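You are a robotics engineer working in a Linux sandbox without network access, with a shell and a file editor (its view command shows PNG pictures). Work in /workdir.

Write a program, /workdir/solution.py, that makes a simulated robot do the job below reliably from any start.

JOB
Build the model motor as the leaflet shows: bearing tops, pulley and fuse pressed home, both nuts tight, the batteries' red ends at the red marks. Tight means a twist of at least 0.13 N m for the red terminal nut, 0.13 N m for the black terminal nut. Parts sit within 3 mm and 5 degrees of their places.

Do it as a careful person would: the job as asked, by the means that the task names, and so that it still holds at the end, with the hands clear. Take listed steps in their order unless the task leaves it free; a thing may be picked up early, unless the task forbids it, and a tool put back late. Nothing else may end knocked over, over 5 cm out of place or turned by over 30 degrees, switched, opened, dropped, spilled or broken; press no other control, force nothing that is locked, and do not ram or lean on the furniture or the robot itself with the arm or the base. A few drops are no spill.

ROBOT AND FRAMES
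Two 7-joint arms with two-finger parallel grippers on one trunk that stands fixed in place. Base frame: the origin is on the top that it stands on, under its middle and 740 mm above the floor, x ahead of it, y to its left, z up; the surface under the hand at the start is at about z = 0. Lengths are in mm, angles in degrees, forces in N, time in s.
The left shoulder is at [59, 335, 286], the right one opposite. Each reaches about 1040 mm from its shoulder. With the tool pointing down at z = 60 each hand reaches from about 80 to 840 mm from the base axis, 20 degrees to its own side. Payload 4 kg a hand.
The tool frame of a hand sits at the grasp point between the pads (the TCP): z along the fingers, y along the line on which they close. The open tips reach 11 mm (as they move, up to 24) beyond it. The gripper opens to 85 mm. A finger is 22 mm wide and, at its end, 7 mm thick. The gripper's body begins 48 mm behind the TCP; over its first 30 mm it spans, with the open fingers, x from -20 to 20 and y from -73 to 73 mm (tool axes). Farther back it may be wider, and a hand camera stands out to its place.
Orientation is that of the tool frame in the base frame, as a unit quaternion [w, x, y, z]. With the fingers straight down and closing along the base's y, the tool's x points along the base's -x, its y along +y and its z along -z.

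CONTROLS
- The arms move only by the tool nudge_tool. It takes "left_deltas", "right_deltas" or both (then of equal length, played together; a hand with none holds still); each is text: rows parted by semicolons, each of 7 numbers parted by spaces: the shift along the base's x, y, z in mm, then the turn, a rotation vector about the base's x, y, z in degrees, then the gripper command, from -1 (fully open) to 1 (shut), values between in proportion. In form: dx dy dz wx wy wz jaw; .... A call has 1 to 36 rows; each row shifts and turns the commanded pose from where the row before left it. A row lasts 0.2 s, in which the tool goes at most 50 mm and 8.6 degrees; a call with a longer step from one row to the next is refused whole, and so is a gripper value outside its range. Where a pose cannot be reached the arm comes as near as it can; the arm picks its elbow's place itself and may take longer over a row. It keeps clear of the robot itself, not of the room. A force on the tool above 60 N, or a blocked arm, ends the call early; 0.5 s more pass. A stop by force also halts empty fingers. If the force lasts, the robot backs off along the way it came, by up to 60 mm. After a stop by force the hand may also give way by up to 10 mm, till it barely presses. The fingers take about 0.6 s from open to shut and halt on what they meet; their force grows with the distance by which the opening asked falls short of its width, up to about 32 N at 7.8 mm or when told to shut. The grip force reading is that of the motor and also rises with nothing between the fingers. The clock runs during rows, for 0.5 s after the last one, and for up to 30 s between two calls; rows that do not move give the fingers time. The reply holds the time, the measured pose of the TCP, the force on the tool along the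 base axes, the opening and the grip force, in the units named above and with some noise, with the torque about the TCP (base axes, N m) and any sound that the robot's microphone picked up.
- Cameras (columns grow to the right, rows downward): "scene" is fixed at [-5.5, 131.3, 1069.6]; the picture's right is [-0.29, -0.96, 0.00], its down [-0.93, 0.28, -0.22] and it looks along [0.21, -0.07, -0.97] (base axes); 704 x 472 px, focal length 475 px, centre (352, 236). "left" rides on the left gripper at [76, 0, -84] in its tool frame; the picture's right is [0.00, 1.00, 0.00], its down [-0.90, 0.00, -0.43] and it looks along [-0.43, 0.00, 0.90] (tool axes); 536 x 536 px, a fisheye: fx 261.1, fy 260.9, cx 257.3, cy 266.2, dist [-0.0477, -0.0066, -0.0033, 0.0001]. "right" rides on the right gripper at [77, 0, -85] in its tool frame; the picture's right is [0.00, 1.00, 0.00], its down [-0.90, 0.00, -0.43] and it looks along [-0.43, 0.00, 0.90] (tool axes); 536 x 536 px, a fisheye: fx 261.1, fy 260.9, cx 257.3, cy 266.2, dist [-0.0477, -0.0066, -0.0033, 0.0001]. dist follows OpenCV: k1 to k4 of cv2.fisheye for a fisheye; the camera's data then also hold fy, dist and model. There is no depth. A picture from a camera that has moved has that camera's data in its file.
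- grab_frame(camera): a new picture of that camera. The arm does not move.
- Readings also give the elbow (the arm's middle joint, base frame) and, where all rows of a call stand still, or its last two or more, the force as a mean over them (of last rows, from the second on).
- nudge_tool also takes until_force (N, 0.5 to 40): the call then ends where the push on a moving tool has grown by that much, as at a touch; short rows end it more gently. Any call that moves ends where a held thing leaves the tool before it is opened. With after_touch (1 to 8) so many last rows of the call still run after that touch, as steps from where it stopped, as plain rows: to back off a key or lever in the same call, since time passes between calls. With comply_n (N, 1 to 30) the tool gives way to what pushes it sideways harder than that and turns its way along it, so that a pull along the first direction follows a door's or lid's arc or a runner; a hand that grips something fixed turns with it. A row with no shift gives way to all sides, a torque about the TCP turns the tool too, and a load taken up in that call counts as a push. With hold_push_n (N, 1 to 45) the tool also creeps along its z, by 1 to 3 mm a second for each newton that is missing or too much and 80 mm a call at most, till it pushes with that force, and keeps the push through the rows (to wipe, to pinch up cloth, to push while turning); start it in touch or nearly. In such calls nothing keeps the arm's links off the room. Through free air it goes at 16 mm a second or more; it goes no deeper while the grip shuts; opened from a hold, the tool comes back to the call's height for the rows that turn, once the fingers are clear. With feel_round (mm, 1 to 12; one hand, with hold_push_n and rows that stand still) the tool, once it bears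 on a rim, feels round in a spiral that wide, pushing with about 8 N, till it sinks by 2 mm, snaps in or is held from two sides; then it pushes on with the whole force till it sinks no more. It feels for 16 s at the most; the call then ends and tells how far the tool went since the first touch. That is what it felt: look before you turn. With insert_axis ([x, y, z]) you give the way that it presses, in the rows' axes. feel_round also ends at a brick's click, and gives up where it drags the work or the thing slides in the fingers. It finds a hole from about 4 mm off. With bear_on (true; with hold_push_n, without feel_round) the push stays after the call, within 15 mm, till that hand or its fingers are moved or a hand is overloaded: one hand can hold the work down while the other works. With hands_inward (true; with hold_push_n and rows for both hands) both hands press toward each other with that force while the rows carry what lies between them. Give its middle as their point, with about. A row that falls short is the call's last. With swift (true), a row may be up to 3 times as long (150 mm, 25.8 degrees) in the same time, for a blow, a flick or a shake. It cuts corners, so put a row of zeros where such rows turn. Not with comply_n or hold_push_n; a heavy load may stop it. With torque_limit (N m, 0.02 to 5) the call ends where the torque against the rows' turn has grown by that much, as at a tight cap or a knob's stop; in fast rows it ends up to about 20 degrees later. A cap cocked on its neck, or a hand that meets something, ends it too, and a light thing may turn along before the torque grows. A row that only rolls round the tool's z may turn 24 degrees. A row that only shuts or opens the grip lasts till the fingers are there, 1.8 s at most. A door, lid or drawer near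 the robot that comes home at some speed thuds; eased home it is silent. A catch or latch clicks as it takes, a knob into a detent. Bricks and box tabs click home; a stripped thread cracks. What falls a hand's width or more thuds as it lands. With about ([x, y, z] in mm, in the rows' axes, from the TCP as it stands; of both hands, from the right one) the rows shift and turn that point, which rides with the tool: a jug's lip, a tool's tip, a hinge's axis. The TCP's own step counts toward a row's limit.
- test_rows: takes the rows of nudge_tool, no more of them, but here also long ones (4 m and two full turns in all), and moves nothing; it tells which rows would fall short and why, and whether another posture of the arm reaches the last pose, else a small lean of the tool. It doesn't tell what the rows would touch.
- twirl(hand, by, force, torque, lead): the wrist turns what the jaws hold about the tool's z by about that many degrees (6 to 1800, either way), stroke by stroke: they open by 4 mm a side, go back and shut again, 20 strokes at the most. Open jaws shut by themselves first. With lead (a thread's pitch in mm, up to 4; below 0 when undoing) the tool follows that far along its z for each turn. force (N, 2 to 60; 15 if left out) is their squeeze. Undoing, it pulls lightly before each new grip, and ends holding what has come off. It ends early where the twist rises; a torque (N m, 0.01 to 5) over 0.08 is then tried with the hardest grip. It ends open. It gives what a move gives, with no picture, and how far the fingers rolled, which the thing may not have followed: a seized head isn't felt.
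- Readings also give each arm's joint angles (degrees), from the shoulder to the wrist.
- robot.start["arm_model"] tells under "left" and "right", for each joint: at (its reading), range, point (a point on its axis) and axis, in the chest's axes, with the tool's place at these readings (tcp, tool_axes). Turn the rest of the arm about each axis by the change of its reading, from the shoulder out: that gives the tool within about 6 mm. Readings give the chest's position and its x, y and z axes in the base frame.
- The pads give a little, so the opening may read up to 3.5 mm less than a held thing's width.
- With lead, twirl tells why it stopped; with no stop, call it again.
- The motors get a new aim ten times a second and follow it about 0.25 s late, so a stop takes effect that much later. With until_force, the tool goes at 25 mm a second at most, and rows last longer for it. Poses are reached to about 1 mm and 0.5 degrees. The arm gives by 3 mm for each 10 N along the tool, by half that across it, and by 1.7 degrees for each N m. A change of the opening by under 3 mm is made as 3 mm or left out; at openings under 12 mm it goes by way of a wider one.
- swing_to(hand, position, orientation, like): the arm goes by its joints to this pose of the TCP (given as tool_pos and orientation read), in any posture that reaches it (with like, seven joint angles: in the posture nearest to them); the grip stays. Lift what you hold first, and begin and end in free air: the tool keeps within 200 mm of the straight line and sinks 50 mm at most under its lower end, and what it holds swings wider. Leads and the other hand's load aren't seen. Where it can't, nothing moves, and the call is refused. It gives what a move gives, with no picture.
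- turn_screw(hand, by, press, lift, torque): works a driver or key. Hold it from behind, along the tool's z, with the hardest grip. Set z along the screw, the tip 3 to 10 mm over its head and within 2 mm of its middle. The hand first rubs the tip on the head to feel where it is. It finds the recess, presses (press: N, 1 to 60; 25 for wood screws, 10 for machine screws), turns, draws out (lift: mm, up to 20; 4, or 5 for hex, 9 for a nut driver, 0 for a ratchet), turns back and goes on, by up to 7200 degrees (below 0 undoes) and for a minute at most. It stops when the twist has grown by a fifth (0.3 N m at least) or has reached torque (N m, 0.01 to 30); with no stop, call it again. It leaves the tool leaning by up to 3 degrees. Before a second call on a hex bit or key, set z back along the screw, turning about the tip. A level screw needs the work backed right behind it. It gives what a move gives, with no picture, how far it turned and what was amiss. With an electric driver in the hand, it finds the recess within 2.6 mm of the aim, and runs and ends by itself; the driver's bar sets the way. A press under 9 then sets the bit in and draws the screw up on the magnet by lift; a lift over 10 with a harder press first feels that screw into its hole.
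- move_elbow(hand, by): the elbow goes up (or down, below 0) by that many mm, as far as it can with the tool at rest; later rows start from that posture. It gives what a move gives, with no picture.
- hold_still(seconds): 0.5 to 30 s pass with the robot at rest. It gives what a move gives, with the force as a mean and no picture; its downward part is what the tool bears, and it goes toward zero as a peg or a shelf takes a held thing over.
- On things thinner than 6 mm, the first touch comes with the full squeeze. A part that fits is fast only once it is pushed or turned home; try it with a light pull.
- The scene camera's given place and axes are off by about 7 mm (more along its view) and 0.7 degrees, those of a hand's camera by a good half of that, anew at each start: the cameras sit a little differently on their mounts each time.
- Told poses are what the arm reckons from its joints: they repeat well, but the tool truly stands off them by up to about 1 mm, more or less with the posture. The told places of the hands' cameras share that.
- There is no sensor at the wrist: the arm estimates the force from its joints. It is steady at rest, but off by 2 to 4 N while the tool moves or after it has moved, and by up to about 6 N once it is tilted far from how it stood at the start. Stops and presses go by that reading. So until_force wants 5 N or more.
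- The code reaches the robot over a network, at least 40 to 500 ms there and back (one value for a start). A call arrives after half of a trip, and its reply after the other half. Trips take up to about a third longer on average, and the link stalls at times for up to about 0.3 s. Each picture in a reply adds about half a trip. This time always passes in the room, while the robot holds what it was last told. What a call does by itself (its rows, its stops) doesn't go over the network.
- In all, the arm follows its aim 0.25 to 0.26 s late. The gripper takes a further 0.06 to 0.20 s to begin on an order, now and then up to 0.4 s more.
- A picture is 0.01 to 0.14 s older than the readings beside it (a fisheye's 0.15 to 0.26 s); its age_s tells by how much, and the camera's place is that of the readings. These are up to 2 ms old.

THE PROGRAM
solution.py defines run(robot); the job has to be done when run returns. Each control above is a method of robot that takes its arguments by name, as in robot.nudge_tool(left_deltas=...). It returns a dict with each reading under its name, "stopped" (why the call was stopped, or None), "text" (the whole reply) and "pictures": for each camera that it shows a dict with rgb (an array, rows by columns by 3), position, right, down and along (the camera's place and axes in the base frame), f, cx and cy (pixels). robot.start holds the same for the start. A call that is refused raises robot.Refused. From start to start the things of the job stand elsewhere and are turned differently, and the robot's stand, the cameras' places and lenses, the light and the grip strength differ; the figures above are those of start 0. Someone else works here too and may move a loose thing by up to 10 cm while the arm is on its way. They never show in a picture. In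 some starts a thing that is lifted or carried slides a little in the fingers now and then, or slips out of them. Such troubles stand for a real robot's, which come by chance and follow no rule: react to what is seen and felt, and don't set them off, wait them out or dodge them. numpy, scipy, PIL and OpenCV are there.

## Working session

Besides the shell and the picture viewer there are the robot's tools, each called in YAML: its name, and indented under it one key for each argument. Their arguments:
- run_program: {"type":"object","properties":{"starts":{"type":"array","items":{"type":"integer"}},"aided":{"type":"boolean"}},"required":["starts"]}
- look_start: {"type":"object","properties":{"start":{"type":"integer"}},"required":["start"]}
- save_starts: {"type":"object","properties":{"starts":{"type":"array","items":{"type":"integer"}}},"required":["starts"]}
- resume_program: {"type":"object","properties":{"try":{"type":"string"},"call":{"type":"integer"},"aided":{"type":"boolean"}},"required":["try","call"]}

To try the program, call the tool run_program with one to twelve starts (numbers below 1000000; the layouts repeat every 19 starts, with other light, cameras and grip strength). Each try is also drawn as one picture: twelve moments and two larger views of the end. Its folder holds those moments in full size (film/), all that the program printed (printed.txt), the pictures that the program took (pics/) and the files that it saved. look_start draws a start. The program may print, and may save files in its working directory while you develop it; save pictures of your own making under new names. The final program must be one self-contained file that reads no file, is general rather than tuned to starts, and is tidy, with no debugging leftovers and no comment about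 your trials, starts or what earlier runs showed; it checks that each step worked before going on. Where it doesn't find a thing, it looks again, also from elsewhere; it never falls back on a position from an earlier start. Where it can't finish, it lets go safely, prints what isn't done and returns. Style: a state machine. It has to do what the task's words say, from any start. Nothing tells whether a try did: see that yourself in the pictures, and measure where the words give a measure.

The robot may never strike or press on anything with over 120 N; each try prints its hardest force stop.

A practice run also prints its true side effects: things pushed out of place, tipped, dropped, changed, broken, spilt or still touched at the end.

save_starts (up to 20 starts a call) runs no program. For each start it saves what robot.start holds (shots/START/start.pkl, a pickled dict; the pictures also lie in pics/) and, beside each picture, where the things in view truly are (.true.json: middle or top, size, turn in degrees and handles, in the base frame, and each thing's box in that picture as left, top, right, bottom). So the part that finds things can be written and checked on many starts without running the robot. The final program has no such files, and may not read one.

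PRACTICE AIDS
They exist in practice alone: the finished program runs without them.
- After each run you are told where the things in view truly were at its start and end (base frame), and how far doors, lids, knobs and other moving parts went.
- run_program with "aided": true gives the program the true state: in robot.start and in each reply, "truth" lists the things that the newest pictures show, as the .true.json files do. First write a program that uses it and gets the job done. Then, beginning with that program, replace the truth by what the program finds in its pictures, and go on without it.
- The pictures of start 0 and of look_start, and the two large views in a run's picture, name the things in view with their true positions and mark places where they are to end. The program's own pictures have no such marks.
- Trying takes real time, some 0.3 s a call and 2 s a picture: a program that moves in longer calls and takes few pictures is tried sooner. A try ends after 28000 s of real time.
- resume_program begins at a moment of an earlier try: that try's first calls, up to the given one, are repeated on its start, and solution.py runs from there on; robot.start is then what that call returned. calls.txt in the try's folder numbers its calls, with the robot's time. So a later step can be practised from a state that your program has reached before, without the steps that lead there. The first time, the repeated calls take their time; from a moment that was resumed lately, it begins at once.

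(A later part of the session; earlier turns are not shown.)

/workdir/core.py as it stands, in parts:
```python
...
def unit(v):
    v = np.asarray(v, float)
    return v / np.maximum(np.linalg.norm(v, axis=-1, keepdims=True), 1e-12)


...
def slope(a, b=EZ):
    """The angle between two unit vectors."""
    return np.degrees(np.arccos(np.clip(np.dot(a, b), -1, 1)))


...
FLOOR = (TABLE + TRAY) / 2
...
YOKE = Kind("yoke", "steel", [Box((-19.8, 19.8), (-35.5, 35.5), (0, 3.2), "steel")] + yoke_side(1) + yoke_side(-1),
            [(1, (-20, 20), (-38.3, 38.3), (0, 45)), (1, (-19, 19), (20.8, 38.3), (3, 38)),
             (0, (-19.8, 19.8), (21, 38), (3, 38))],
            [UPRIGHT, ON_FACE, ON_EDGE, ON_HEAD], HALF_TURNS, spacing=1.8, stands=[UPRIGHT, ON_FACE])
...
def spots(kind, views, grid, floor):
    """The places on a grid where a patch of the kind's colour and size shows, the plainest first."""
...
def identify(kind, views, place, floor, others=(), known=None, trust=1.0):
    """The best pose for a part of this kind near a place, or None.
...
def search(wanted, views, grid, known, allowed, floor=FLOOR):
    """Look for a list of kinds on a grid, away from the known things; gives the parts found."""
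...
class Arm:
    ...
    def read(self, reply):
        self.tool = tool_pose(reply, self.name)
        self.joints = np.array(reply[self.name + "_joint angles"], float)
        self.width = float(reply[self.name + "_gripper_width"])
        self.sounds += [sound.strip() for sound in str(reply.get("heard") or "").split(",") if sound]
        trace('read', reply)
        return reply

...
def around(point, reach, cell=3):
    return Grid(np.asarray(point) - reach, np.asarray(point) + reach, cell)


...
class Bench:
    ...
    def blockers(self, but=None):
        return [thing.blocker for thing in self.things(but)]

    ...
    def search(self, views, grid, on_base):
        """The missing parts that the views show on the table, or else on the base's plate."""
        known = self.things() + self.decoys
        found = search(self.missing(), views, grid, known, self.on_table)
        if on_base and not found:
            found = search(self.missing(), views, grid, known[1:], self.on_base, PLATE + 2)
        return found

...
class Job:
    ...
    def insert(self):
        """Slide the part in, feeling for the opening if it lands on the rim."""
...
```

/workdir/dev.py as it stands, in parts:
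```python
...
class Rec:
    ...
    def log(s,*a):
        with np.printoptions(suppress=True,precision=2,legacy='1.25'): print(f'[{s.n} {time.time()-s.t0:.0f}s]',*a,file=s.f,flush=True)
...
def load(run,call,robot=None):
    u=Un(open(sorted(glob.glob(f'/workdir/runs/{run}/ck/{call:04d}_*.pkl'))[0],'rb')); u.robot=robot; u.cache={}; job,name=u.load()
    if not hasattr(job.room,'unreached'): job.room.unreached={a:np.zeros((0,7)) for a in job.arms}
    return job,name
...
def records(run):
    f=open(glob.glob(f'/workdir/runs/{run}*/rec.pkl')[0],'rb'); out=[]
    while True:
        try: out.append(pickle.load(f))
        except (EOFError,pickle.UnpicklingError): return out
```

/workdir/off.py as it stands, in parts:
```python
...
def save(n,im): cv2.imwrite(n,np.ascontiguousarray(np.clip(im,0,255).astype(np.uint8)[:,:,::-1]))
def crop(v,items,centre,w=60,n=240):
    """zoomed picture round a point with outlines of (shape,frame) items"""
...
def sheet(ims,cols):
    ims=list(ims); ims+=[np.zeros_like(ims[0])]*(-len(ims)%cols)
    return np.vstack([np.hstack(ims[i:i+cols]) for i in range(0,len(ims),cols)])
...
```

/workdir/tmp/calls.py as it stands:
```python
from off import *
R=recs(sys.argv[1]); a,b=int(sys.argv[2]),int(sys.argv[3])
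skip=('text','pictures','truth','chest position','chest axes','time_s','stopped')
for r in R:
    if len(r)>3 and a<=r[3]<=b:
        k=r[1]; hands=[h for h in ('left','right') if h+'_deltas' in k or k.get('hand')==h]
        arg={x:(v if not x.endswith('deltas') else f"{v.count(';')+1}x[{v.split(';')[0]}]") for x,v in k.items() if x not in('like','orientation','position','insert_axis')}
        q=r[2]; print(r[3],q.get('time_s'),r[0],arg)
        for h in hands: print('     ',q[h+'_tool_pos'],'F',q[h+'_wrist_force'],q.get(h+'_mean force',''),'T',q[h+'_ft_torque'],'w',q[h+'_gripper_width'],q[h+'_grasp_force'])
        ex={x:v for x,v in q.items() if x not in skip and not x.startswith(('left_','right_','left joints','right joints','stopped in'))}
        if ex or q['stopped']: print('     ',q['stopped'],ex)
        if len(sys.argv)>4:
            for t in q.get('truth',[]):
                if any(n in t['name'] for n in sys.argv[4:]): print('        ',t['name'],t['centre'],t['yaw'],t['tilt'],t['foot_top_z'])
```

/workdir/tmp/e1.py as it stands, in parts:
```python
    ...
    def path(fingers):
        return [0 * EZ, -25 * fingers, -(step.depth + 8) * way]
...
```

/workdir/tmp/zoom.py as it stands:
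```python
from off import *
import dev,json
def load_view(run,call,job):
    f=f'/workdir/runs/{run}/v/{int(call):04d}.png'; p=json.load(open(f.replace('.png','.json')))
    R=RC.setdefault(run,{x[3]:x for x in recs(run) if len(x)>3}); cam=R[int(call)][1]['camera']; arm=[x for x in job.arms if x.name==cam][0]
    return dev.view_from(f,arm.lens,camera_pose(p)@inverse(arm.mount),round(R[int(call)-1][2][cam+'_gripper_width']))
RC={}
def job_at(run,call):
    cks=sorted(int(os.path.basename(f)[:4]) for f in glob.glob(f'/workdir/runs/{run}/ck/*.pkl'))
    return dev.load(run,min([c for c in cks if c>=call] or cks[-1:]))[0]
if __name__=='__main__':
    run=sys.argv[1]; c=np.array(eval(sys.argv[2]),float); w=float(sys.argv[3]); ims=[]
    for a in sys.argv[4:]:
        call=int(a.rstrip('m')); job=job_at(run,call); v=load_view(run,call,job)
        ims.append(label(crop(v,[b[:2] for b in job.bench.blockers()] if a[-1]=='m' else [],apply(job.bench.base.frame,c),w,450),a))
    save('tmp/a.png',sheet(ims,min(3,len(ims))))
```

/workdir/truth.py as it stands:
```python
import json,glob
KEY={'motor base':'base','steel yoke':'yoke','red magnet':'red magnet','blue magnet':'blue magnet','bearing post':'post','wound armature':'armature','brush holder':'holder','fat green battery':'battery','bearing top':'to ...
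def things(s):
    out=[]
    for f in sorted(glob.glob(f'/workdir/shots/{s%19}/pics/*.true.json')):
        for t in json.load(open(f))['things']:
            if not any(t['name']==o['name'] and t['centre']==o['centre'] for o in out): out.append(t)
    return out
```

```bash
cd /workdir && cat tmp/zw.py | head -20; ./py tmp/zw.py 110 030_start85:843:481,325,8 030_start85:849:481,325,8 030_start85:869:481,325,8 030_start85:875:481,325,8 030_start85:903:481,325,8; ./py tmp/calls.py 030_start85 849 853 | cut -c1-220
```

```text
# zoom at world points: run:call:x,y,z ... first arg width
from off import *
sys.path.insert(0,'/workdir/tmp')
from zoom import load_view,job_at
w=float(sys.argv[1]); ims=[]
for a in sys.argv[2:]:
    run,call,c=a.split(':'); m=call[-1]=='m'; call=int(call.rstrip('m')); job=job_at(run,call); v=load_view(run,call,job)
    ims.append(label(crop(v,[b[:2] for b in job.bench.blockers()] if m else [],np.array(eval(c),float),w,360),a[4:]))
save('tmp/a.png',sheet(ims,min(4,len(ims))))
849 None grab_frame {'camera': 'left'}
      None {'taken': ''}
850 1953.0 nudge_tool {'left_deltas': '1x[0.000 0.000 0.000 0.000 0.000 0.000 0.228]'}
      [481.5, 325.3, 75.3] F [0.1, -2.6, -0.9] [0.18, -2.65, -0.86] T [0.32, -0.04, 0.1] w 33.2 0.1
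851 1953.9 nudge_tool {'left_deltas': '1x[-0.569 0.036 -14.888 0.038 0.107 0.072 0.228]'}
      [480.8, 325.7, 60.6] F [0.9, -1.8, -1.5]  T [0.18, 0.17, 0.17] w 33.2 0.0
852 1956.8 nudge_tool {'left_deltas': '10x[0.013 -0.036 -3.019 -0.022 -0.029 -0.004 0.228]', 'until_force': 6.0}
      [481.0, 325.7, 33.2] F [1.8, -2.5, 0.5]  T [0.32, 0.22, 0.2] w 33.2 0.0
      stopped in row 10 (left hand): the force on the tool changed by as much as was asked; the commanded pose now lies on the row's line, as far along as the tool got {}
853 1958.7 nudge_tool {'left_deltas': '6x[-0.009 0.019 7.500 0.000 0.000 0.000 0.228]'}
      [480.8, 325.4, 78.3] F [1.2, -2.0, -0.1]  T [0.26, 0.02, 0.03] w 33.2 0.0
```

View /workdir/tmp/a.png

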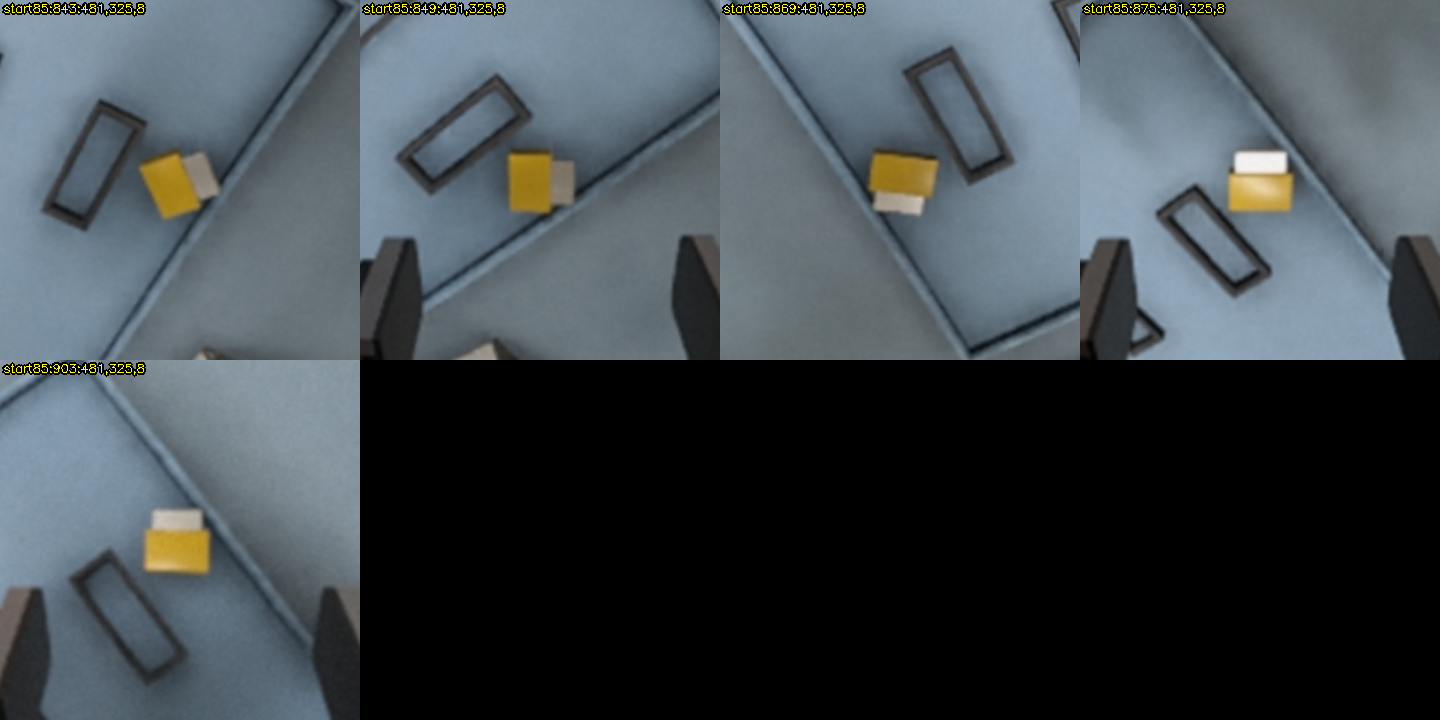

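```bash
cd /workdir && ./lg 030_start86 395 411 'first|stop |steady|REFUSED' | cut -c1-170 | head -24; cat > tmp/r86.py <<'EOF'
from off import *
import dev
R=dev.records('030_start86'); np.set_printoptions(precision=0,suppress=True,linewidth=200)
n=0;k=0
for r in R:
    if len(r)==4: 
        n=r[3]
        if n in (402,410,414,415,416): print(n,r[0],np.array(r[2]['left_joint angles']),np.array(r[2]['left_tool_pos']),'R',np.array(r[2]['right_joint angles']),r[1].get('like') and np.array(r[1]['like']))
    elif r[0]!='start':
        k+=1
        if k<20 or n!=410: print(n,np.array(r[1]['position']),np.array(r[1]['like']),r[2][1])
EOF
./py tmp/r86.py | head -50
```

```text
395 refind (0.83, ([ 382.6, -316.8, 10.2]), ([2.5, 4.5]), 2.4)
395 T part err [-0.7 0.4 -1.9] tilt 0 8
395 == prepare pulley
395 plan left 3.77 32.0 46 [40, 45] [ 8. 0. 26.3] 
395 == approach pulley
401 refind (0.77, ([ 383.4, -317.1, 12. ]), ([2.8, 7.7]), 5.3)
401 T part err [ 0.4 -0.2 -0.2] tilt 0 0
401 == pick pulley
406 closed 32.3 32.0 [0.8 0.2 0.1]
408 grasp 0.48 [ 0.06 -0.16 0. ]
408 T inhand [ 0.7 -0.9 -1. ] tilt 0 0
409 == carry pulley
410 TROUBLE there is no free way for the left arm
410 == recover pulley
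410 == set_down pulley
410 TROUBLE there is no free way for the left arm
410 == recover pulley
410 == set_down pulley
410 TROUBLE there is no free way for the left arm
410 == recover pulley
410 == set_down pulley
410 TROUBLE there is no free way for the left arm
410 == recover pulley
410 == set_down pulley
402 nudge_tool [ 43.  52. -20.  94. -82.   4. -78.] [ 378. -282.   65.] R [-22.  -1.   6. 104.   0.  78.  28.] None
410 nudge_tool [ 34.  52. -43.  93. -79. -16. -71.] [ 381. -309.  140.] R [-22.  -1.   6. 104.   0.  78.  28.] None
410 [340. 270. 246.] [-10.  25.   0. 101. -21.  89. -50.] it found no way there; nothing moved
410 [340. 270. 246.] [-35.   8.   0. 131. -47.  67. -42.] it found no way there; nothing moved
410 [341. -80. 259.] [ 33.  32.   0.  85. -40.  77. -86.] it found no way there; nothing moved
410 [340. 270. 326.] [-10.  19.   0.  93. -21. 102. -55.] it found no way there; nothing moved
410 [340. 270. 326.] [-35.  -0.   0. 122. -43.  80. -55.] it found no way there; nothing moved
410 [ 361. -195.  360.] [  41.   41.   -0.   50.  -40.   92. -109.] it found no way there; nothing moved
410 [189.  81. 181.] [ 27.  17.   0. 128. -38.  59.  10.] it found no way there; nothing moved
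410 [340. 270. 246.] [ -7.  23.   0. 101. -17.  88.  22.] it found no way there; nothing moved
410 [340. 270. 246.] [-35.   8.   0. 131. -47.  67. -42.] it found no way there; nothing moved
410 [ 285. -114.  261.] [ 42.  30.   0.  85. -36.  75. -19.] it found no way there; nothing moved
410 [189.  81. 261.] [ 27.   8.   0. 120. -33.  73.  -1.] it found no way there; nothing moved
410 [340. 270. 326.] [ -7.  18.   0.  92. -18. 101.  18.] it found no way there; nothing moved
410 [ 284. -114.  181.] [ 40.  49.   0.  75. -40.  87. -10.] it found no way there; nothing moved
410 [340. 270. 246.] [ -2.  35.   0.  90. -13. 102.  20.] it found no way there; nothing moved
410 [340. 270. 246.] [-35.   8.   0. 131. -47.  67. -42.] it found no way there; nothing moved
410 [ 284. -114.  261.] [ 40.  43.   0.  70. -40.  95. -17.] it found no way there; nothing moved
410 [187.  81. 261.] [ 26.  22.   0. 111. -32.  87.   3.] it found no way there; nothing moved
410 [340. 270. 326.] [-22.  34. -34.  82.  -7. 112.   1.] it found no way there; nothing moved
410 [340. 270. 246.] [ -4.  15.   0. 106. -15.  79.  15.] it found no way there; nothing moved
414 nudge_tool [ 32.  51. -44.  97. -72. -16. -78.] [ 376. -292.  140.] R [-22.  -1.   6. 104.   0.  78.  28.] None
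415 swing_to [ 17.  20.  -1.  97. -44.  41. -22.] [557.  22. 302.] R [-22.  -1.   6. 104.   0.  78.  28.] [ 18.  20.  -0.  97. -44.  41. -22.]
416 swing_to [-21.  -1.   8. 104.  -0.  78.  28.] [325. 470. 330.] R [-22.  -1.   6. 104.   0.  78.  28.] [-28.  -1.   0. 103.   0.  78.  28.]
```

```bash
cd /workdir && grep -c 'REFUSED' runs/02[3-6]*/log.txt runs/030*/log.txt | grep -v ':0' ; cat > tmp/ref.py <<'EOF'
from off import *
import dev
np.set_printoptions(precision=0,suppress=True,linewidth=200)
for f in sorted(glob.glob('runs/02[3-6]*/log.txt')+glob.glob('runs/030*/log.txt')):
    if 'REFUSED' not in open(f).read(): continue
    R=dev.records(f.split('/')[1]); last=None; k=0
    for r in R:
        if len(r)==4:
            if k: print(f.split('/')[1],r[3],hand,'refusals',k,np.array(last[hand+'_joint angles']),np.array(last[hand+'_tool_pos']),'w',last[hand+'_gripper_width'],'elbow',np.array(last[hand+'_elbow']),'then',r[0],why[:30]); k=0
            if 'left_joint angles' in r[2]: last=r[2]
        elif r[0]!='start': k+=1; hand=r[1].get('hand','left'); why=r[2][1]
EOF
./py tmp/ref.py
```

```text
runs/023_start39/log.txt:12
runs/023_start40/log.txt:1
runs/023_start42/log.txt:1
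runs/023_start48/log.txt:1
runs/025_start61/log.txt:2
runs/026_start60/log.txt:1
runs/026_start62/log.txt:1
runs/026_start65/log.txt:1
runs/026_start70/log.txt:1
runs/026_start73/log.txt:1
runs/030_start77/log.txt:12
runs/030_start83/log.txt:1
runs/030_start86/log.txt:66
runs/030_start94/log.txt:1
023_start39 797 right refusals 1 [ 68.  29.  -5. 103.  16.  40. 126.] [250. 119. 141.] w 85.2 elbow [ 141. -141.  653.] then swing_to it found no way there; nothing
023_start39 798 right refusals 1 [ 74.  37.  -1.  78.   7.  61. 130.] [232. 204. 180.] w 85.2 elbow [134. -88. 622.] then swing_to it found no way there; nothing
023_start39 799 right refusals 1 [ 76.  34.  -2.  84.  12.  54. 126.] [232. 203. 181.] w 85.2 elbow [ 124. -102.  633.] then swing_to it found no way there; nothing
023_start39 800 right refusals 1 [ 72.  40.   0.  72.  -0.  68. 138.] [232. 203. 181.] w 85.2 elbow [148. -76. 609.] then swing_to it found no way there; nothing
023_start39 801 right refusals 1 [ 76.  36.   0.  81.   6.  60. 130.] [217. 197. 180.] w 85.2 elbow [123. -92. 627.] then swing_to it found no way there; nothing
023_start39 802 right refusals 1 [ 77.  33.  -1.  86.  12.  53. 125.] [218. 197. 180.] w 85.2 elbow [ 116. -106.  637.] then swing_to it found no way there; nothing
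023_start39 853 right refusals 1 [ 79.  31.   5. 108. -54.  29. -90.] [ 87. 212. 140.] w 85.2 elbow [ 106. -118.  647.] then swing_to it found no way there; nothing
023_start39 854 right refusals 1 [ 84.  31.   0.  94. -22.  48. -81.] [ 30. 200. 174.] w 85.2 elbow [  89. -114.  646.] then swing_to it found no way there; nothing
023_start39 855 right refusals 1 [  83.   25.    0.  110.  -43.   26. -107.] [ 30. 200. 174.] w 85.2 elbow [  86. -153.  667.] then swing_to it found no way there; nothing
023_start39 856 right refusals 1 [ 79.  32.  -0.  91. -22.  51. -77.] [ 68. 203. 179.] w 85.2 elbow [ 109. -113.  643.] then swing_to it found no way there; nothing
023_start39 857 right refusals 1 [  78.   26.   -0.  108.  -42.   30. -104.] [ 68. 204. 179.] w 85.2 elbow [ 104. -153.  665.] then swing_to it found no way there; nothing
023_start39 858 right refusals 1 [ 89.  37.  -0.  79.   0.  65. -59.] [ 68. 204. 179.] w 85.2 elbow [ 71. -79. 624.] then swing_to it found no way there; nothing
023_start40 358 left refusals 1 [  10.   15.    3.  128.   12.   49. -147.] [303. 350. 144.] w 32.5 elbow [167. 316. 693.] then swing_to it found no way there; nothing
023_start42 618 right refusals 1 [-21. -12. -55. 131.  -6.  56. 128.] [ 213. -205.  211.] w 15.9 elbow [ -26. -306.  697.] then swing_to it found no way there; nothing
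023_start48 873 right refusals 1 [  91.   56.   26.   77.   -2.  100. -155.] [184.  -9. 140.] w 18.9 elbow [ 60.  19. 520.] then swing_to it found no way there; nothing
025_start61 570 right refusals 1 [-23. -12. -57. 131.  -6.  56. 128.] [ 213. -204.  210.] w 16.0 elbow [ -27. -302.  697.] then swing_to it found no way there; nothing
025_start61 865 left refusals 1 [  75.   52.    2.   86.   48.   84. -144.] [395.   0. 154.] w 19.2 elbow [151.  10. 544.] then swing_to it found no way there; nothing
026_start60 784 right refusals 1 [ 18.  43.  -7. 131.  72. -55.  -6.] [344.  67. 137.] w 18.7 elbow [ 333. -247.  596.] then swing_to it found no way there; nothing
026_start62 764 right refusals 1 [ 20.  42.  -5. 126.  57. -50. -10.] [448.  70. 137.] w 18.8 elbow [ 326. -239.  598.] then swing_to it found no way there; nothing
026_start65 899 right refusals 1 [ 48.  51.  -4.  85. -44.  77. 138.] [171. 149. 138.] w 18.9 elbow [283. -93. 552.] then swing_to it found no way there; nothing
026_start70 887 left refusals 1 [  8.  34.  -8. 133.  70. -43. -13.] [416.  16. 140.] w 18.9 elbow [296. 302. 633.] then swing_to it found no way there; nothing
026_start73 416 right refusals 1 [ -5.  14.  17. 130. -26.  45. 129.] [ 338. -343.  146.] w 12.9 elbow [ 160. -344.  694.] then swing_to it found no way there; nothing
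030_start77 895 right refusals 1 [ 69.  29.  -4. 103.  16.  40. 126.] [250. 118. 141.] w 85.0 elbow [ 138. -141.  654.] then swing_to it found no way there; nothing
030_start77 896 right refusals 1 [ 75.  37.  -1.  78.   7.  61. 130.] [231. 203. 181.] w 85.0 elbow [132. -88. 622.] then swing_to it found no way there; nothing
030_start77 897 right refusals 1 [ 76.  34.  -2.  84.  12.  54. 126.] [231. 203. 180.] w 85.0 elbow [ 125. -102.  633.] then swing_to it found no way there; nothing
030_start77 898 right refusals 1 [ 72.  40.   0.  72.   0.  68. 138.] [232. 203. 181.] w 85.0 elbow [148. -75. 609.] then swing_to it found no way there; nothing
030_start77 899 right refusals 1 [ 76.  36.   0.  81.   6.  59. 129.] [217. 197. 180.] w 85.0 elbow [124. -93. 628.] then swing_to it found no way there; nothing
030_start77 900 right refusals 1 [ 78.  33.  -1.  86.  12.  53. 125.] [217. 196. 179.] w 85.0 elbow [ 114. -105.  638.] then swing_to it found no way there; nothing
030_start77 952 right refusals 1 [ 80.  31.   6. 109. -55.  29. -89.] [ 86. 213. 142.] w 85.0 elbow [ 105. -119.  647.] then swing_to it found no way there; nothing
030_start77 953 right refusals 1 [ 83.  31.  -0.  94. -23.  48. -80.] [ 29. 200. 174.] w 85.0 elbow [  90. -114.  646.] then swing_to it found no way there; nothing
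030_start77 954 right refusals 1 [  84.   25.    2.  111.  -45.   27. -105.] [ 29. 200. 174.] w 85.0 elbow [  84. -152.  667.] then swing_to it found no way there; nothing
030_start77 955 right refusals 1 [ 79.  32.  -0.  91. -22.  51. -77.] [ 66. 204. 179.] w 85.0 elbow [ 108. -113.  643.] then swing_to it found no way there; nothing
030_start77 956 right refusals 1 [  77.   26.   -1.  108.  -43.   30. -104.] [ 66. 204. 180.] w 85.0 elbow [ 106. -153.  665.] then swing_to it found no way there; nothing
030_start77 957 right refusals 1 [ 89.  36.  -0.  79.   0.  64. -60.] [ 66. 204. 180.] w 85.0 elbow [ 70. -80. 625.] then swing_to it found no way there; nothing
030_start83 429 right refusals 1 [  48.   31.   25.  128.   38.   50. -144.] [ 352. -384.  141.] w 31.9 elbow [ 212. -170.  644.] then swing_to it found no way there; nothing
030_start86 411 left refusals 66 [ 34.  52. -43.  93. -79. -16. -71.] [ 381. -309.  140.] w 32.3 elbow [337. 152. 548.] then nudge_tool it found no way there; nothing
030_start94 657 left refusals 1 [  76.   60.    1.   70.   47.   91. -138.] [400. -64. 140.] w 19.2 elbow [155. -21. 497.] then swing_to it found no way there; nothing
```

```bash
cd /workdir && grep -h ' plug ' runs/030*/log.txt | cut -c1-100; for r in 83 91 94; do echo "--- $r"; ./tr 030_start$r 7 | cut -c1-200; done
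```

```text
[848 1213s] plug (0, 0) [-0.15  0.18  6.64]
[852 1217s] plug (0, 1.3) [-0.44  1.03  6.74]
[855 1221s] plug (0, -1.3) [-0.48 -1.54  7.74]
[858 1224s] plug (0, 2.4) [0.11 1.77 6.94]
[861 1227s] plug (0, -2.4) [ 0.62 -3.24  7.74]
[864 1231s] plug (0, 0.5) [-0.12  0.49  6.74]
[867 1234s] plug (0, -0.6) [-0.08 -1.04  7.64]
[870 1237s] plug (0, 3.5) [0.18 3.73 7.54]
[873 1241s] plug (0, -3.5) [-0.25 -3.95  7.33]
[876 1244s] plug (1.4, 0.5) [2.04 0.46 7.54]
[879 1247s] plug (-1.4, 0.5) [-1.57  0.58  6.44]
[850 1122s] plug (0, 0) [-0.48 -0.39  7.23]
[853 1125s] plug (0, 1.3) [0.36 1.51 6.13]
[884 1253s] plug (0, 0) [ 0.15 -0.28  6.03]
[887 1256s] plug (0, 1.3) [0.18 0.88 6.53]
[890 1259s] plug (0, -1.3) [ 0.25 -1.49  7.73]
[893 1261s] plug (0, 2.4) [-0.13  2.66  6.43]
[823 1067s] plug (0, 0) [-0.38 -1.3   5.95]
[826 1070s] plug (0, 1.3) [0.53 1.84 6.95]
[829 1072s] plug (0, -1.3) [-0.4  -1.1   5.75]
[1220 1449s] plug (0, 0) [0.3  0.38 5.52]
[1223 1453s] plug (0, 1.3) [0.2  1.37 5.92]
[1226 1456s] plug (0, -1.3) [-0.15 -1.27  6.92]
[1229 1459s] plug (0, 2.4) [0.11 2.27 6.22]
[1232 1462s] plug (0, -2.4) [ 0.5  -2.82  7.03]
[1235 1465s] plug (0, 0.5) [-0.36 -0.09  7.02]
[1238 1471s] plug (0, -0.6) [0.56 0.8  5.32]
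[875 1185s] plug (0, 0) [-0.97 -0.66  6.09]
[878 1189s] plug (0, 1.3) [0.36 1.8  7.39]
[881 1191s] plug (0, -1.3) [-0.25 -1.64  6.29]
--- 83
915 short 1.2 of 8.4 [-2.6 2.32]
917 == verify front battery
928 check front battery [(0.62, 2.9), (0.51, 7.7), (0.58, 5.0)] [ 2.4 1.7 -0.1]
928 colour 460 0.9 0.62
939 check front battery [(0.61, 2.5), (0.5, 2.6), (0.72, 3.3)] [ 2.5 1.7 -0.9]
939 colour 920 0.9 0.72
939 colour 920 0.9 0.72
939 TROUBLE the part is not in its seat
--- 91
0 == survey None
21 find_base [(0.72, ([285., 34., -4.])), (0.77, ([285., 34., -3.]))]
208 TROUBLE the part has not been found
--
485 refind (0.69, ([ 348.8, -208. , 33.7]), ([2.9, 3.6]), 6.8)
485 T part err [-0.1 -0. 2.9] tilt 0 4
485 plan left 0.46 32.0 46 [4, 0] [ 0. 0. 47.3] 
491 refind (0.64, ([ 349.1, -207.7, 31. ]), ([3.5, 3.2]), 4.5)
491 T part err [0.2 0.3 0.3] tilt 0 0
495 closed 32.1 32.0 [ 0.2 -0.2 0.6]
497 grasp 0.26 [0.08 0.34 0. ]
499 TROUBLE the fingers did not close on the part
--
671 T inhand [0.2 0.5 2.5] tilt 85 1
672 lined [-0.12 -0.12 0.13]
673 short -0.7 of 6.5 [-0.22 0.77]
675 == verify armature
683 check armature [(0.64, 0.6), (0.64, 1.0), (0.63, 1.1)] [-0.1 -0.3 0.2]
683 colour 842 0.82 0.64
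689 refind (0.0, ([272. , 261. , 11.1]), ([1.2, 0.6]), 5.0)
689 TROUBLE the part is not where it was
--
1017 hold 0.77 0.67 0.39 0.30 0.22 0.24 0.25 -0.1
1017 T inhand [ 0.1 -0.5 0. ] tilt 0 0
1018 lined [0.37 0.26 0.19]
1019 short -0.5 of 53.0 [ 0.35 -0.41]
1021 == verify black side brush holder
1032 check black side brush holder [(0.74, 0.4), (0.75, 1.9), (0.74, 2.0)] [0.3 0. 0. ]
1032 colour 221 0.93 0.74
1032 TROUBLE the part has not been found
--- 94
182 lined [ 0.19 -0.61 0.39]
185 hold 0.53 0.01 0.03 -0.2
185 T inhand [ 5.2 0.3 -4.3] tilt 0 0
185 short 2.8 of 9.3 [0.72 0.62]
188 hold 0.88 0.86 0.34 0.34 0.1
188 T inhand [ 5. -0.1 -4.3] tilt 0 1
188 short -6.2 of 9.3 [2.42 2.51]
189 TROUBLE the part would not go in
```

```bash
cd /workdir && for r in 77 78 82 83 91 94; do grep -A4 ' plug ' runs/030_start$r/log.txt | tail -6 | cut -c1-100; echo; done; ./lg 030_start91 0 330 'first|stop |steady|base ' | cut -c1-220 | head -60
```

```text
[879 1247s] short 6.4 of 6.6 [ 1.39 -0.91]
[879 1247s] plug (-1.4, 0.5) [-1.57  0.58  6.44]
[880 1252s] HEARD snap
[882 1253s] == verify fuse
[893 1260s] base 0.71 [ 0.13 -0.87 -0.69] -0.1
[893 1260s] check fuse [(0.61, 0.7), (0.58, 2.1), (0.52, 3.2)] [-0.3 -0.6  0. ]

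[853 1125s] short 6.1 of 6.6 [0.62 1.42]
[853 1125s] plug (0, 1.3) [0.36 1.51 6.13]
[854 1129s] HEARD snap
[856 1131s] == verify fuse
[867 1138s] base 0.6 [-0.12  0.27 -0.49] 0.3
[867 1138s] check fuse [(0.75, 0.7), (0.75, 1.4), (0.75, 1.3)] [ 0.3 -0.5 -0. ]

[893 1261s] short 6.4 of 6.6 [1.19 2.38]
[893 1261s] plug (0, 2.4) [-0.13  2.66  6.43]
[894 1265s] HEARD snap
[896 1266s] == verify fuse
[907 1273s] base 0.59 [ 0.1  -0.01 -0.13] -0.2
[907 1274s] check fuse [(0.71, 0.8), (0.65, 6.2), (0.75, 1.3)] [ 0.6 -0.4  0. ]

[829 1072s] short 5.7 of 6.6 [0.52 1.05]
[829 1072s] plug (0, -1.3) [-0.4  -1.1   5.75]
[830 1076s] HEARD snap
[832 1077s] == verify fuse
[843 1083s] base 0.64 [-0.06 -0.22 -0.32] 0.2
[843 1083s] check fuse [(0.52, 0.3), (0.57, 1.6), (0.58, 1.4)] [-0.1 -0.2 -0. ]

[1238 1471s] short 5.3 of 6.6 [ 0.73 -0.63]
[1238 1471s] plug (0, -0.6) [0.56 0.8  5.32]
[1239 1475s] HEARD snap
[1241 1476s] == verify fuse
[1252 1483s] base 0.67 [-0.83 -0.77 -0.59] 0.2
[1252 1483s] check fuse [(0.58, 0.4), (0.6, 1.1), (0.6, 3.6)] [-0.4  0.1  0. ]

[881 1191s] short 6.3 of 6.6 [0.97 1.35]
[881 1191s] plug (0, -1.3) [-0.25 -1.64  6.29]
[882 1196s] HEARD snap
[884 1199s] == verify fuse
[895 1205s] base 0.75 [-0.17 -0.01 -0.36] -0.2
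[895 1205s] check fuse [(0.73, 1.5), (0.66, 3.2), (0.6, 1.7)] [ 0.3 -1.4  0. ]

0 == survey None
72 == take_stock None
72 stock [('yoke', 0.6, ([383., 229., 27.])), ('brush holder', 0.54, ([ 236., -159., 29.])), ('black nut', 0.52, ([ 237., -282., 13.]))] ['red nut']
82 stock [('brush holder', 0.54, ([ 236., -159., 29.])), ('black nut', 0.52, ([ 237., -282., 13.]))] ['yoke', 'red nut']
92 stock [('black nut', 0.52, ([ 237., -282., 13.]))] ['yoke', 'red nut']
102 stock [] ['yoke', 'red nut']
114 stock [] ['yoke', 'red nut']
132 stock [] ['yoke', 'red nut']
150 stock [] ['yoke', 'red nut']
161 stock [] ['yoke', 'red nut']
173 stock [] ['yoke', 'red nut']
184 stock [] ['yoke', 'red nut']
201 stock [] ['yoke', 'red nut']
208 stock [] ['yoke', 'red nut']
208 == choose None
208 TROUBLE the part has not been found
208 == recover yoke
209 == take_stock yoke
209 stock [] ['yoke', 'red nut']
219 stock [('yoke', 0.57, ([382., 228., 28.]))] ['red nut']
229 stock [] ['red nut']
247 stock [] ['red nut']
265 stock [] ['red nut']
276 stock [] ['red nut']
289 stock [] ['red nut']
300 stock [] ['red nut']
317 stock [] ['red nut']
324 stock [] ['red nut']
324 == choose yoke
324 == sight yoke
330 refind (0.62, ([382. , 228.1, 27.3]), ([0.3, 1.4]), 4.3)
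330 T part err [-1. 0.2 -0.5] tilt 0 0
330 == prepare yoke
330 plan right 0.66 17.5 31 [0, 0] [-0. 29.6 39.1] 
330 == approach yoke
```

```bash
cd /workdir && ./lg 030_start94 160 215 'first|stop |steady|base ' | cut -c1-160; ./lg 030_start83 895 935 'first|stop |steady|base ' | cut -c1-160
```

```text
162 refind (0.89, ([313.3, 356.9, 17.4]), ([2.7, 0.7]), 2.3)
162 T part err [ 0.5 2.2 -5. ] tilt 0 0
162 == prepare blue magnet
162 plan left 1.11 34.0 48 [15, 15] [ 0. 2.8 40.1] 
162 == approach blue magnet
167 refind (0.88, ([313.4, 356.9, 17.3]), ([2.3, 0.5]), 2.2)
167 T part err [ 0.6 2.3 -5. ] tilt 0 0
167 == pick blue magnet
171 closed 34.1 34.0 [ 0.3 0.1 -0.5]
173 grasp 0.83 [-1.34 0.04 -0.02]
173 T inhand [ 5.8 -0.3 -4.2] tilt 0 0
174 == carry blue magnet
178 hold 0.77 0.75 0.30 0.28 0.32 0.30 0.37 -0.1
178 T inhand [ 5.3 0.6 -3.8] tilt 0 0
179 == insert blue magnet
181 hold 0.57 0.28 0.29 0.38 0.15 0.18 0.20 -0.1
181 T inhand [ 5.5 0.1 -3.9] tilt 0 0
182 lined [ 0.19 -0.61 0.39]
185 hold 0.53 0.01 0.03 -0.2
185 T inhand [ 5.2 0.3 -4.3] tilt 0 0
185 short 2.8 of 9.3 [0.72 0.62]
188 hold 0.88 0.86 0.34 0.34 0.1
188 T inhand [ 5. -0.1 -4.3] tilt 0 1
188 short -6.2 of 9.3 [2.42 2.51]
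189 TROUBLE the part would not go in
189 == recover blue magnet
190 == set_down blue magnet
193 hold 0.52 0.53 0.50 0.13 0.11 0.11 0.11 0.0
193 T inhand [ 3.6 0.5 -4.3] tilt 0 0
195 set -4.78
197 == choose blue magnet
197 == sight blue magnet
203 refind (0.89, ([430.3, -39.4, 13.5]), ([4.4, 0.6]), -1.6)
203 T part err [ 0.1 1.5 -0. ] tilt 0 0
203 == prepare blue magnet
203 plan left 0.76 34.0 48 [0, 0] [ 0. 8.4 37.9] 
203 == approach blue magnet
209 refind (0.91, ([430. , -39.6, 15.6]), ([0.7, 0.2]), 0.6)
209 T part err [0.1 1.5 0. ] tilt 0 0
209 == pick blue magnet
213 closed 34.1 34.0 [-0.6 1. 0.1]
215 grasp 0.75 [-0.63 0.04 0. ]
215 T inhand [ 2.2 1. -0. ] tilt 0 0
896 refind (0.75, ([243.5, 273.8, 17.8]), ([0.2, 1.1]), 4.4)
896 T part err [-0.4 -0.3 -0.1] tilt 0 0
896 == pick front battery
900 closed 25.6 26.0 [-0.3 0.2 0.5]
902 grasp 0.66 [ 0.75 -0.36 0.03]
902 T inhand [ 0.4 1.5 -0. ] tilt 0 0
903 == carry front battery
907 hold 0.66 0.38 0.31 0.19 0.21 0.16 0.23 0.1
907 T inhand [-0.4 -0.4 -0. ] tilt 4 4
908 == insert front battery
910 hold 0.53 0.43 0.36 0.21 0.08 0.11 0.25 0.4
910 T inhand [ 0.3 -0.1 2.7] tilt 6 4
911 lined [-0.54 0.34 -0.48]
914 hold 0.58 0.61 0.3
914 T inhand [-0.2 0.5 2.3] tilt 6 4
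914 short 3.7 of 8.4 [ 0.06 -0.17]
915 short 1.2 of 8.4 [-2.6 2.32]
917 == verify front battery
928 check front battery [(0.62, 2.9), (0.51, 7.7), (0.58, 5.0)] [ 2.4 1.7 -0.1]
928 colour 460 0.9 0.62
```

```bash
cd /workdir && ./py tmp/zw.py 90 030_start94:162:313,356,20 030_start94:167:313,356,20 030_start94:173:313,356,20 030_start94:203:430,-39,15 030_start91:689:272,261,11 030_start91:219:284,-282,12 030_start91:1032:284,-282,12  030_start91:497:349,-208,31; ./py tmp/calls.py 030_start94 161 162 'blue magnet' | cut -c1-400;  ./py tmp/calls.py 030_start94 187 188 'blue magnet' | cut -c1-400
```

```text
161 302.9 hold_still {'seconds': 0.5}
         blue magnet [313.0, 355.0, 20.0] -31.0 0 [5.0, 35.0]
162 None grab_frame {'camera': 'left'}
      None {'taken': ''}
         blue magnet [313.0, 355.0, 20.0] -31.0 0 [5.0, 35.0]
187 336.7 hold_still {'seconds': 0.5}
         blue magnet [289.0, 36.0, 58.0] -25.0 0 [43.0, 73.0]
188 None grab_frame {'camera': 'left'}
      None {'taken': ''}
         blue magnet [289.0, 36.0, 58.0] -25.0 0 [43.0, 73.0]
```

View /workdir/tmp/a.png

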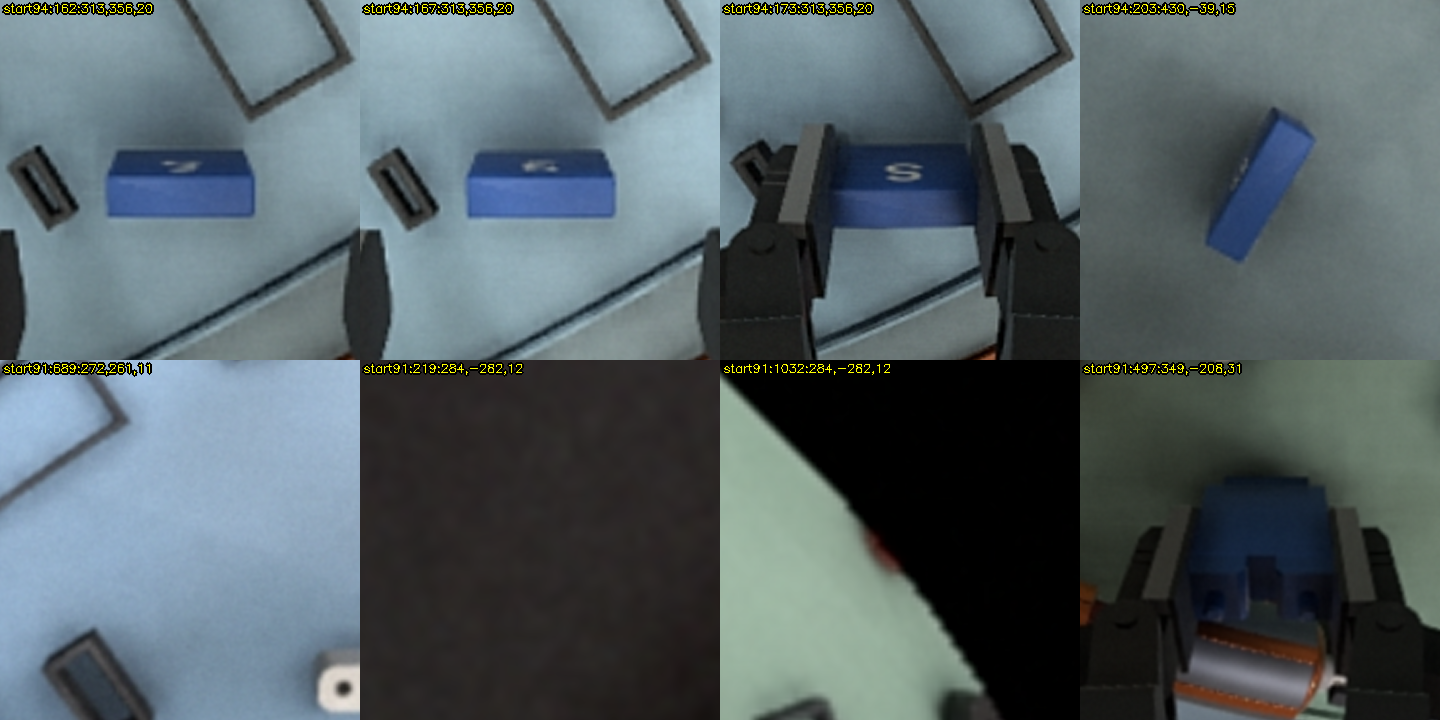

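```bash
cd /workdir && grep -E '^\[(162|167) ' runs/030_start94/log.txt | cut -c1-200; cat > tmp/y91.py <<'EOF'
from off import *
sys.path.insert(0,'/workdir/tmp')
from zoom import load_view,job_at
import dev
job,_=dev.load('030_start91',72); b=job.bench
pics=sorted(int(os.path.basename(p)[:4]) for p in glob.glob('runs/030_start91/v/*.png'))
V=[load_view('030_start91',p,job) for p in pics if 72<p<=82]
part=[p for p in b.loose if p.kind is YOKE][0]
print(part.score,part.middle,[np.round(v.eye) for v in V])
print(np.round(spots(YOKE,V,around(part.middle,130),FLOOR)))
f=identify(YOKE,V,part.middle,FLOOR,b.blockers(part),part.frame); print(f.score,f.middle)
f=identify(YOKE,V,part.middle,FLOOR,b.blockers(part)); print(f.score,f.middle)
save('tmp/a.png',sheet([crop(v,[],part.middle,170,400) for v in V],2))
EOF
./py tmp/y91.py
```

```text
[162 204s] refind (0.89, array([313.3, 356.9,  17.4]), array([2.7, 0.7]), 2.3)
[162 204s] steady [(0.93, 2.2), (0.89, 0.0), (0.88, 5.0)]
[162 204s]   T part err [ 0.5  2.2 -5. ] tilt 0 0
[162 204s] == prepare blue magnet
[162 205s] first 0.0 1.11
[162 205s] plan left 1.11 34.0 48 [15, 15] [ 0.   2.8 40.1] 
[162 205s] == approach blue magnet
[167 207s] refind (0.88, array([313.4, 356.9,  17.3]), array([2.3, 0.5]), 2.2)
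[167 207s] steady [(0.91, 2.3), (0.88, 0.0), (0.87, 5.0)]
[167 207s]   T part err [ 0.6  2.3 -5. ] tilt 0 0
[167 207s] == pick blue magnet
0.5987472845796884 [383.18171048 228.93874288  26.51236563] [array([406., 259., 197.]), array([443., 189., 185.])]
[[355. 228.  18.]
 [499. 246.  18.]
 [343. 114.  18.]
 [499. 147.  18.]
 [280. 123.  18.]
 [271. 258.  18.]]
0.5975201931105399 [383.29592048 228.47187797  27.0450044 ]
0.5975201931105399 [383.29592048 228.47187797  27.0450044 ]
```

View /workdir/tmp/a.png

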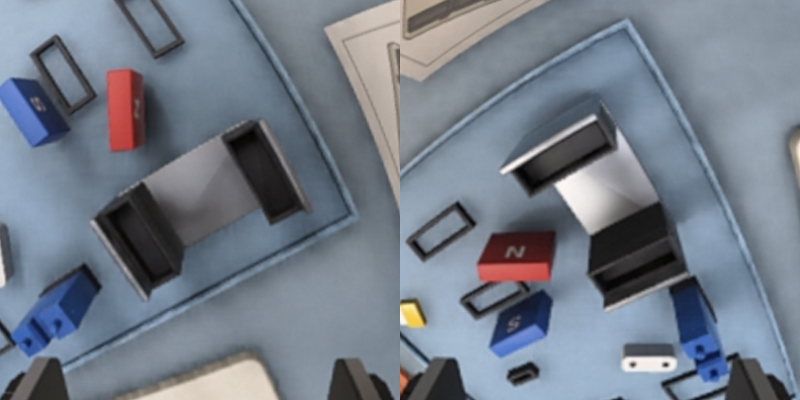

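```bash
cd /workdir && cat > tmp/zerr.py <<'EOF'
import glob,re,numpy as np,collections
E=collections.defaultdict(list)
for f in sorted(glob.glob('runs/02[56]*/log.txt')+glob.glob('runs/030*/log.txt')):
    last=None
    for l in open(f):
        m=re.search(r'T part err \[(.*?)\]',l)
        if m: last=np.array(m.group(1).split(),float)
        m=re.search(r'== pick (.*)',l)
        if m and last is not None:
            if np.abs(last).max()<15: E[m.group(1)].append((last[2],f.split('/')[1],l.split()[0]))
            last=None
for k,v in E.items():
    z=np.array([a[0] for a in v]); print(f'{k:25s} n={len(z)} med {np.median(z):.1f}',[a for a in v if abs(a[0]-np.median(z))>2.5])
EOF
python tmp/zerr.py
```

```text
yoke                      n=19 med -0.5 []
red magnet                n=19 med 0.0 []
blue magnet               n=20 med 0.0 [(np.float64(-5.0), '030_start94', '[167')]
rear post                 n=20 med 0.4 []
front post                n=24 med 0.4 [(np.float64(-4.6), '026_start73', '[264'), (np.float64(-4.6), '026_start73', '[284')]
armature                  n=19 med 0.2 []
rear bearing top          n=20 med 0.1 []
front bearing top         n=21 med 0.1 []
pulley                    n=27 med -0.2 []
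red side brush holder     n=18 med 0.0 []
black side brush holder   n=20 med 0.0 []
red nut                   n=31 med 0.3 []
black nut                 n=38 med 0.2 []
rear battery              n=16 med -0.1 [(np.float64(4.1), '026_start65', '[940'), (np.float64(3.2), '030_start78', '[880')]
front battery             n=21 med -0.1 []
```

```bash
cd /workdir && cat > tmp/zerr2.py <<'EOF'
from off import *
import re,dev
rows=[]
for f in sorted(glob.glob('runs/02[56]*/log.txt')+glob.glob('runs/030*/log.txt')):
    last=None; run=f.split('/')[1]; foot=None
    pics=sorted(int(os.path.basename(p)[:4]) for p in glob.glob(f'runs/{run}/v/*.png')); s0=0
    for l in open(f):
        m=re.search(r'T part err \[(.*?)\]',l)
        if m: last=np.array(m.group(1).split(),float)
        m=re.search(r'refind \(.*?array\(\[(.*?)\]\).*, (\S+)\)$',l)
        if m: mid=np.array(m.group(1).split(','),float); foot=float(m.group(2))
        if '== sight' in l: s0=int(l.split()[0][1:])
        m=re.search(r'== pick (.*)',l)
        if m and last is not None and np.abs(last).max()<15:
            c=int(l.split()[0][1:]); eyes=[unit(np.array(json.load(open(f'runs/{run}/v/{p:04d}.json'))['position'])-mid) for p in pics if s0<p<=c]
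            rows.append((max(slope(a,b) for a in eyes for b in eyes),last[2],foot,m.group(1),run,c)); last=None
a=np.array([r[:3] for r in rows])
for lo,hi in ((0,8),(8,14),(14,20),(20,28),(28,99)):
    k=(a[:,0]>=lo)&(a[:,0]<hi); fe=np.minimum(np.abs(a[k,2]),np.abs(a[k,2]-5)); print(lo,hi,k.sum(),'foot off',fe.mean().round(2),np.percentile(fe,90).round(2))
print([ (round(r[0]),*r[1:]) for r in rows if abs(r[1])>2.5])
EOF
./py tmp/zerr2.py
```

```text
Traceback (most recent call last):
  File "/workdir/tmp/zerr2.py", line 15, in <module>
    c=int(l.split()[0][1:]); eyes=[unit(np.array(json.load(open(f'runs/{run}/v/{p:04d}.json'))['position'])-mid) for p in pics if s0<p<=c]
                                                 ^^^^
NameError: name 'json' is not defined. Did you forget to import 'json'?
```

```bash
cd /workdir && sed -i 's/^import re,dev/import re,dev,json/' tmp/zerr2.py && ./py tmp/zerr2.py
```

```text
0 8 18 foot off 1.97 5.08
8 14 37 foot off 0.93 2.1
14 20 93 foot off 1.38 5.08
20 28 39 foot off 0.46 1.02
28 99 146 foot off 0.57 1.1
[(9, np.float64(4.1), 7.1, 'rear battery', '026_start65', 940), (1, np.float64(-4.6), -0.9, 'front post', '026_start73', 264), (1, np.float64(-4.6), -0.2, 'front post', '026_start73', 284), (6, np.float64(3.2), 7.6, 'rear battery', '030_start78', 880), (7, np.float64(-5.0), 2.2, 'blue magnet', '030_start94', 167)]
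```

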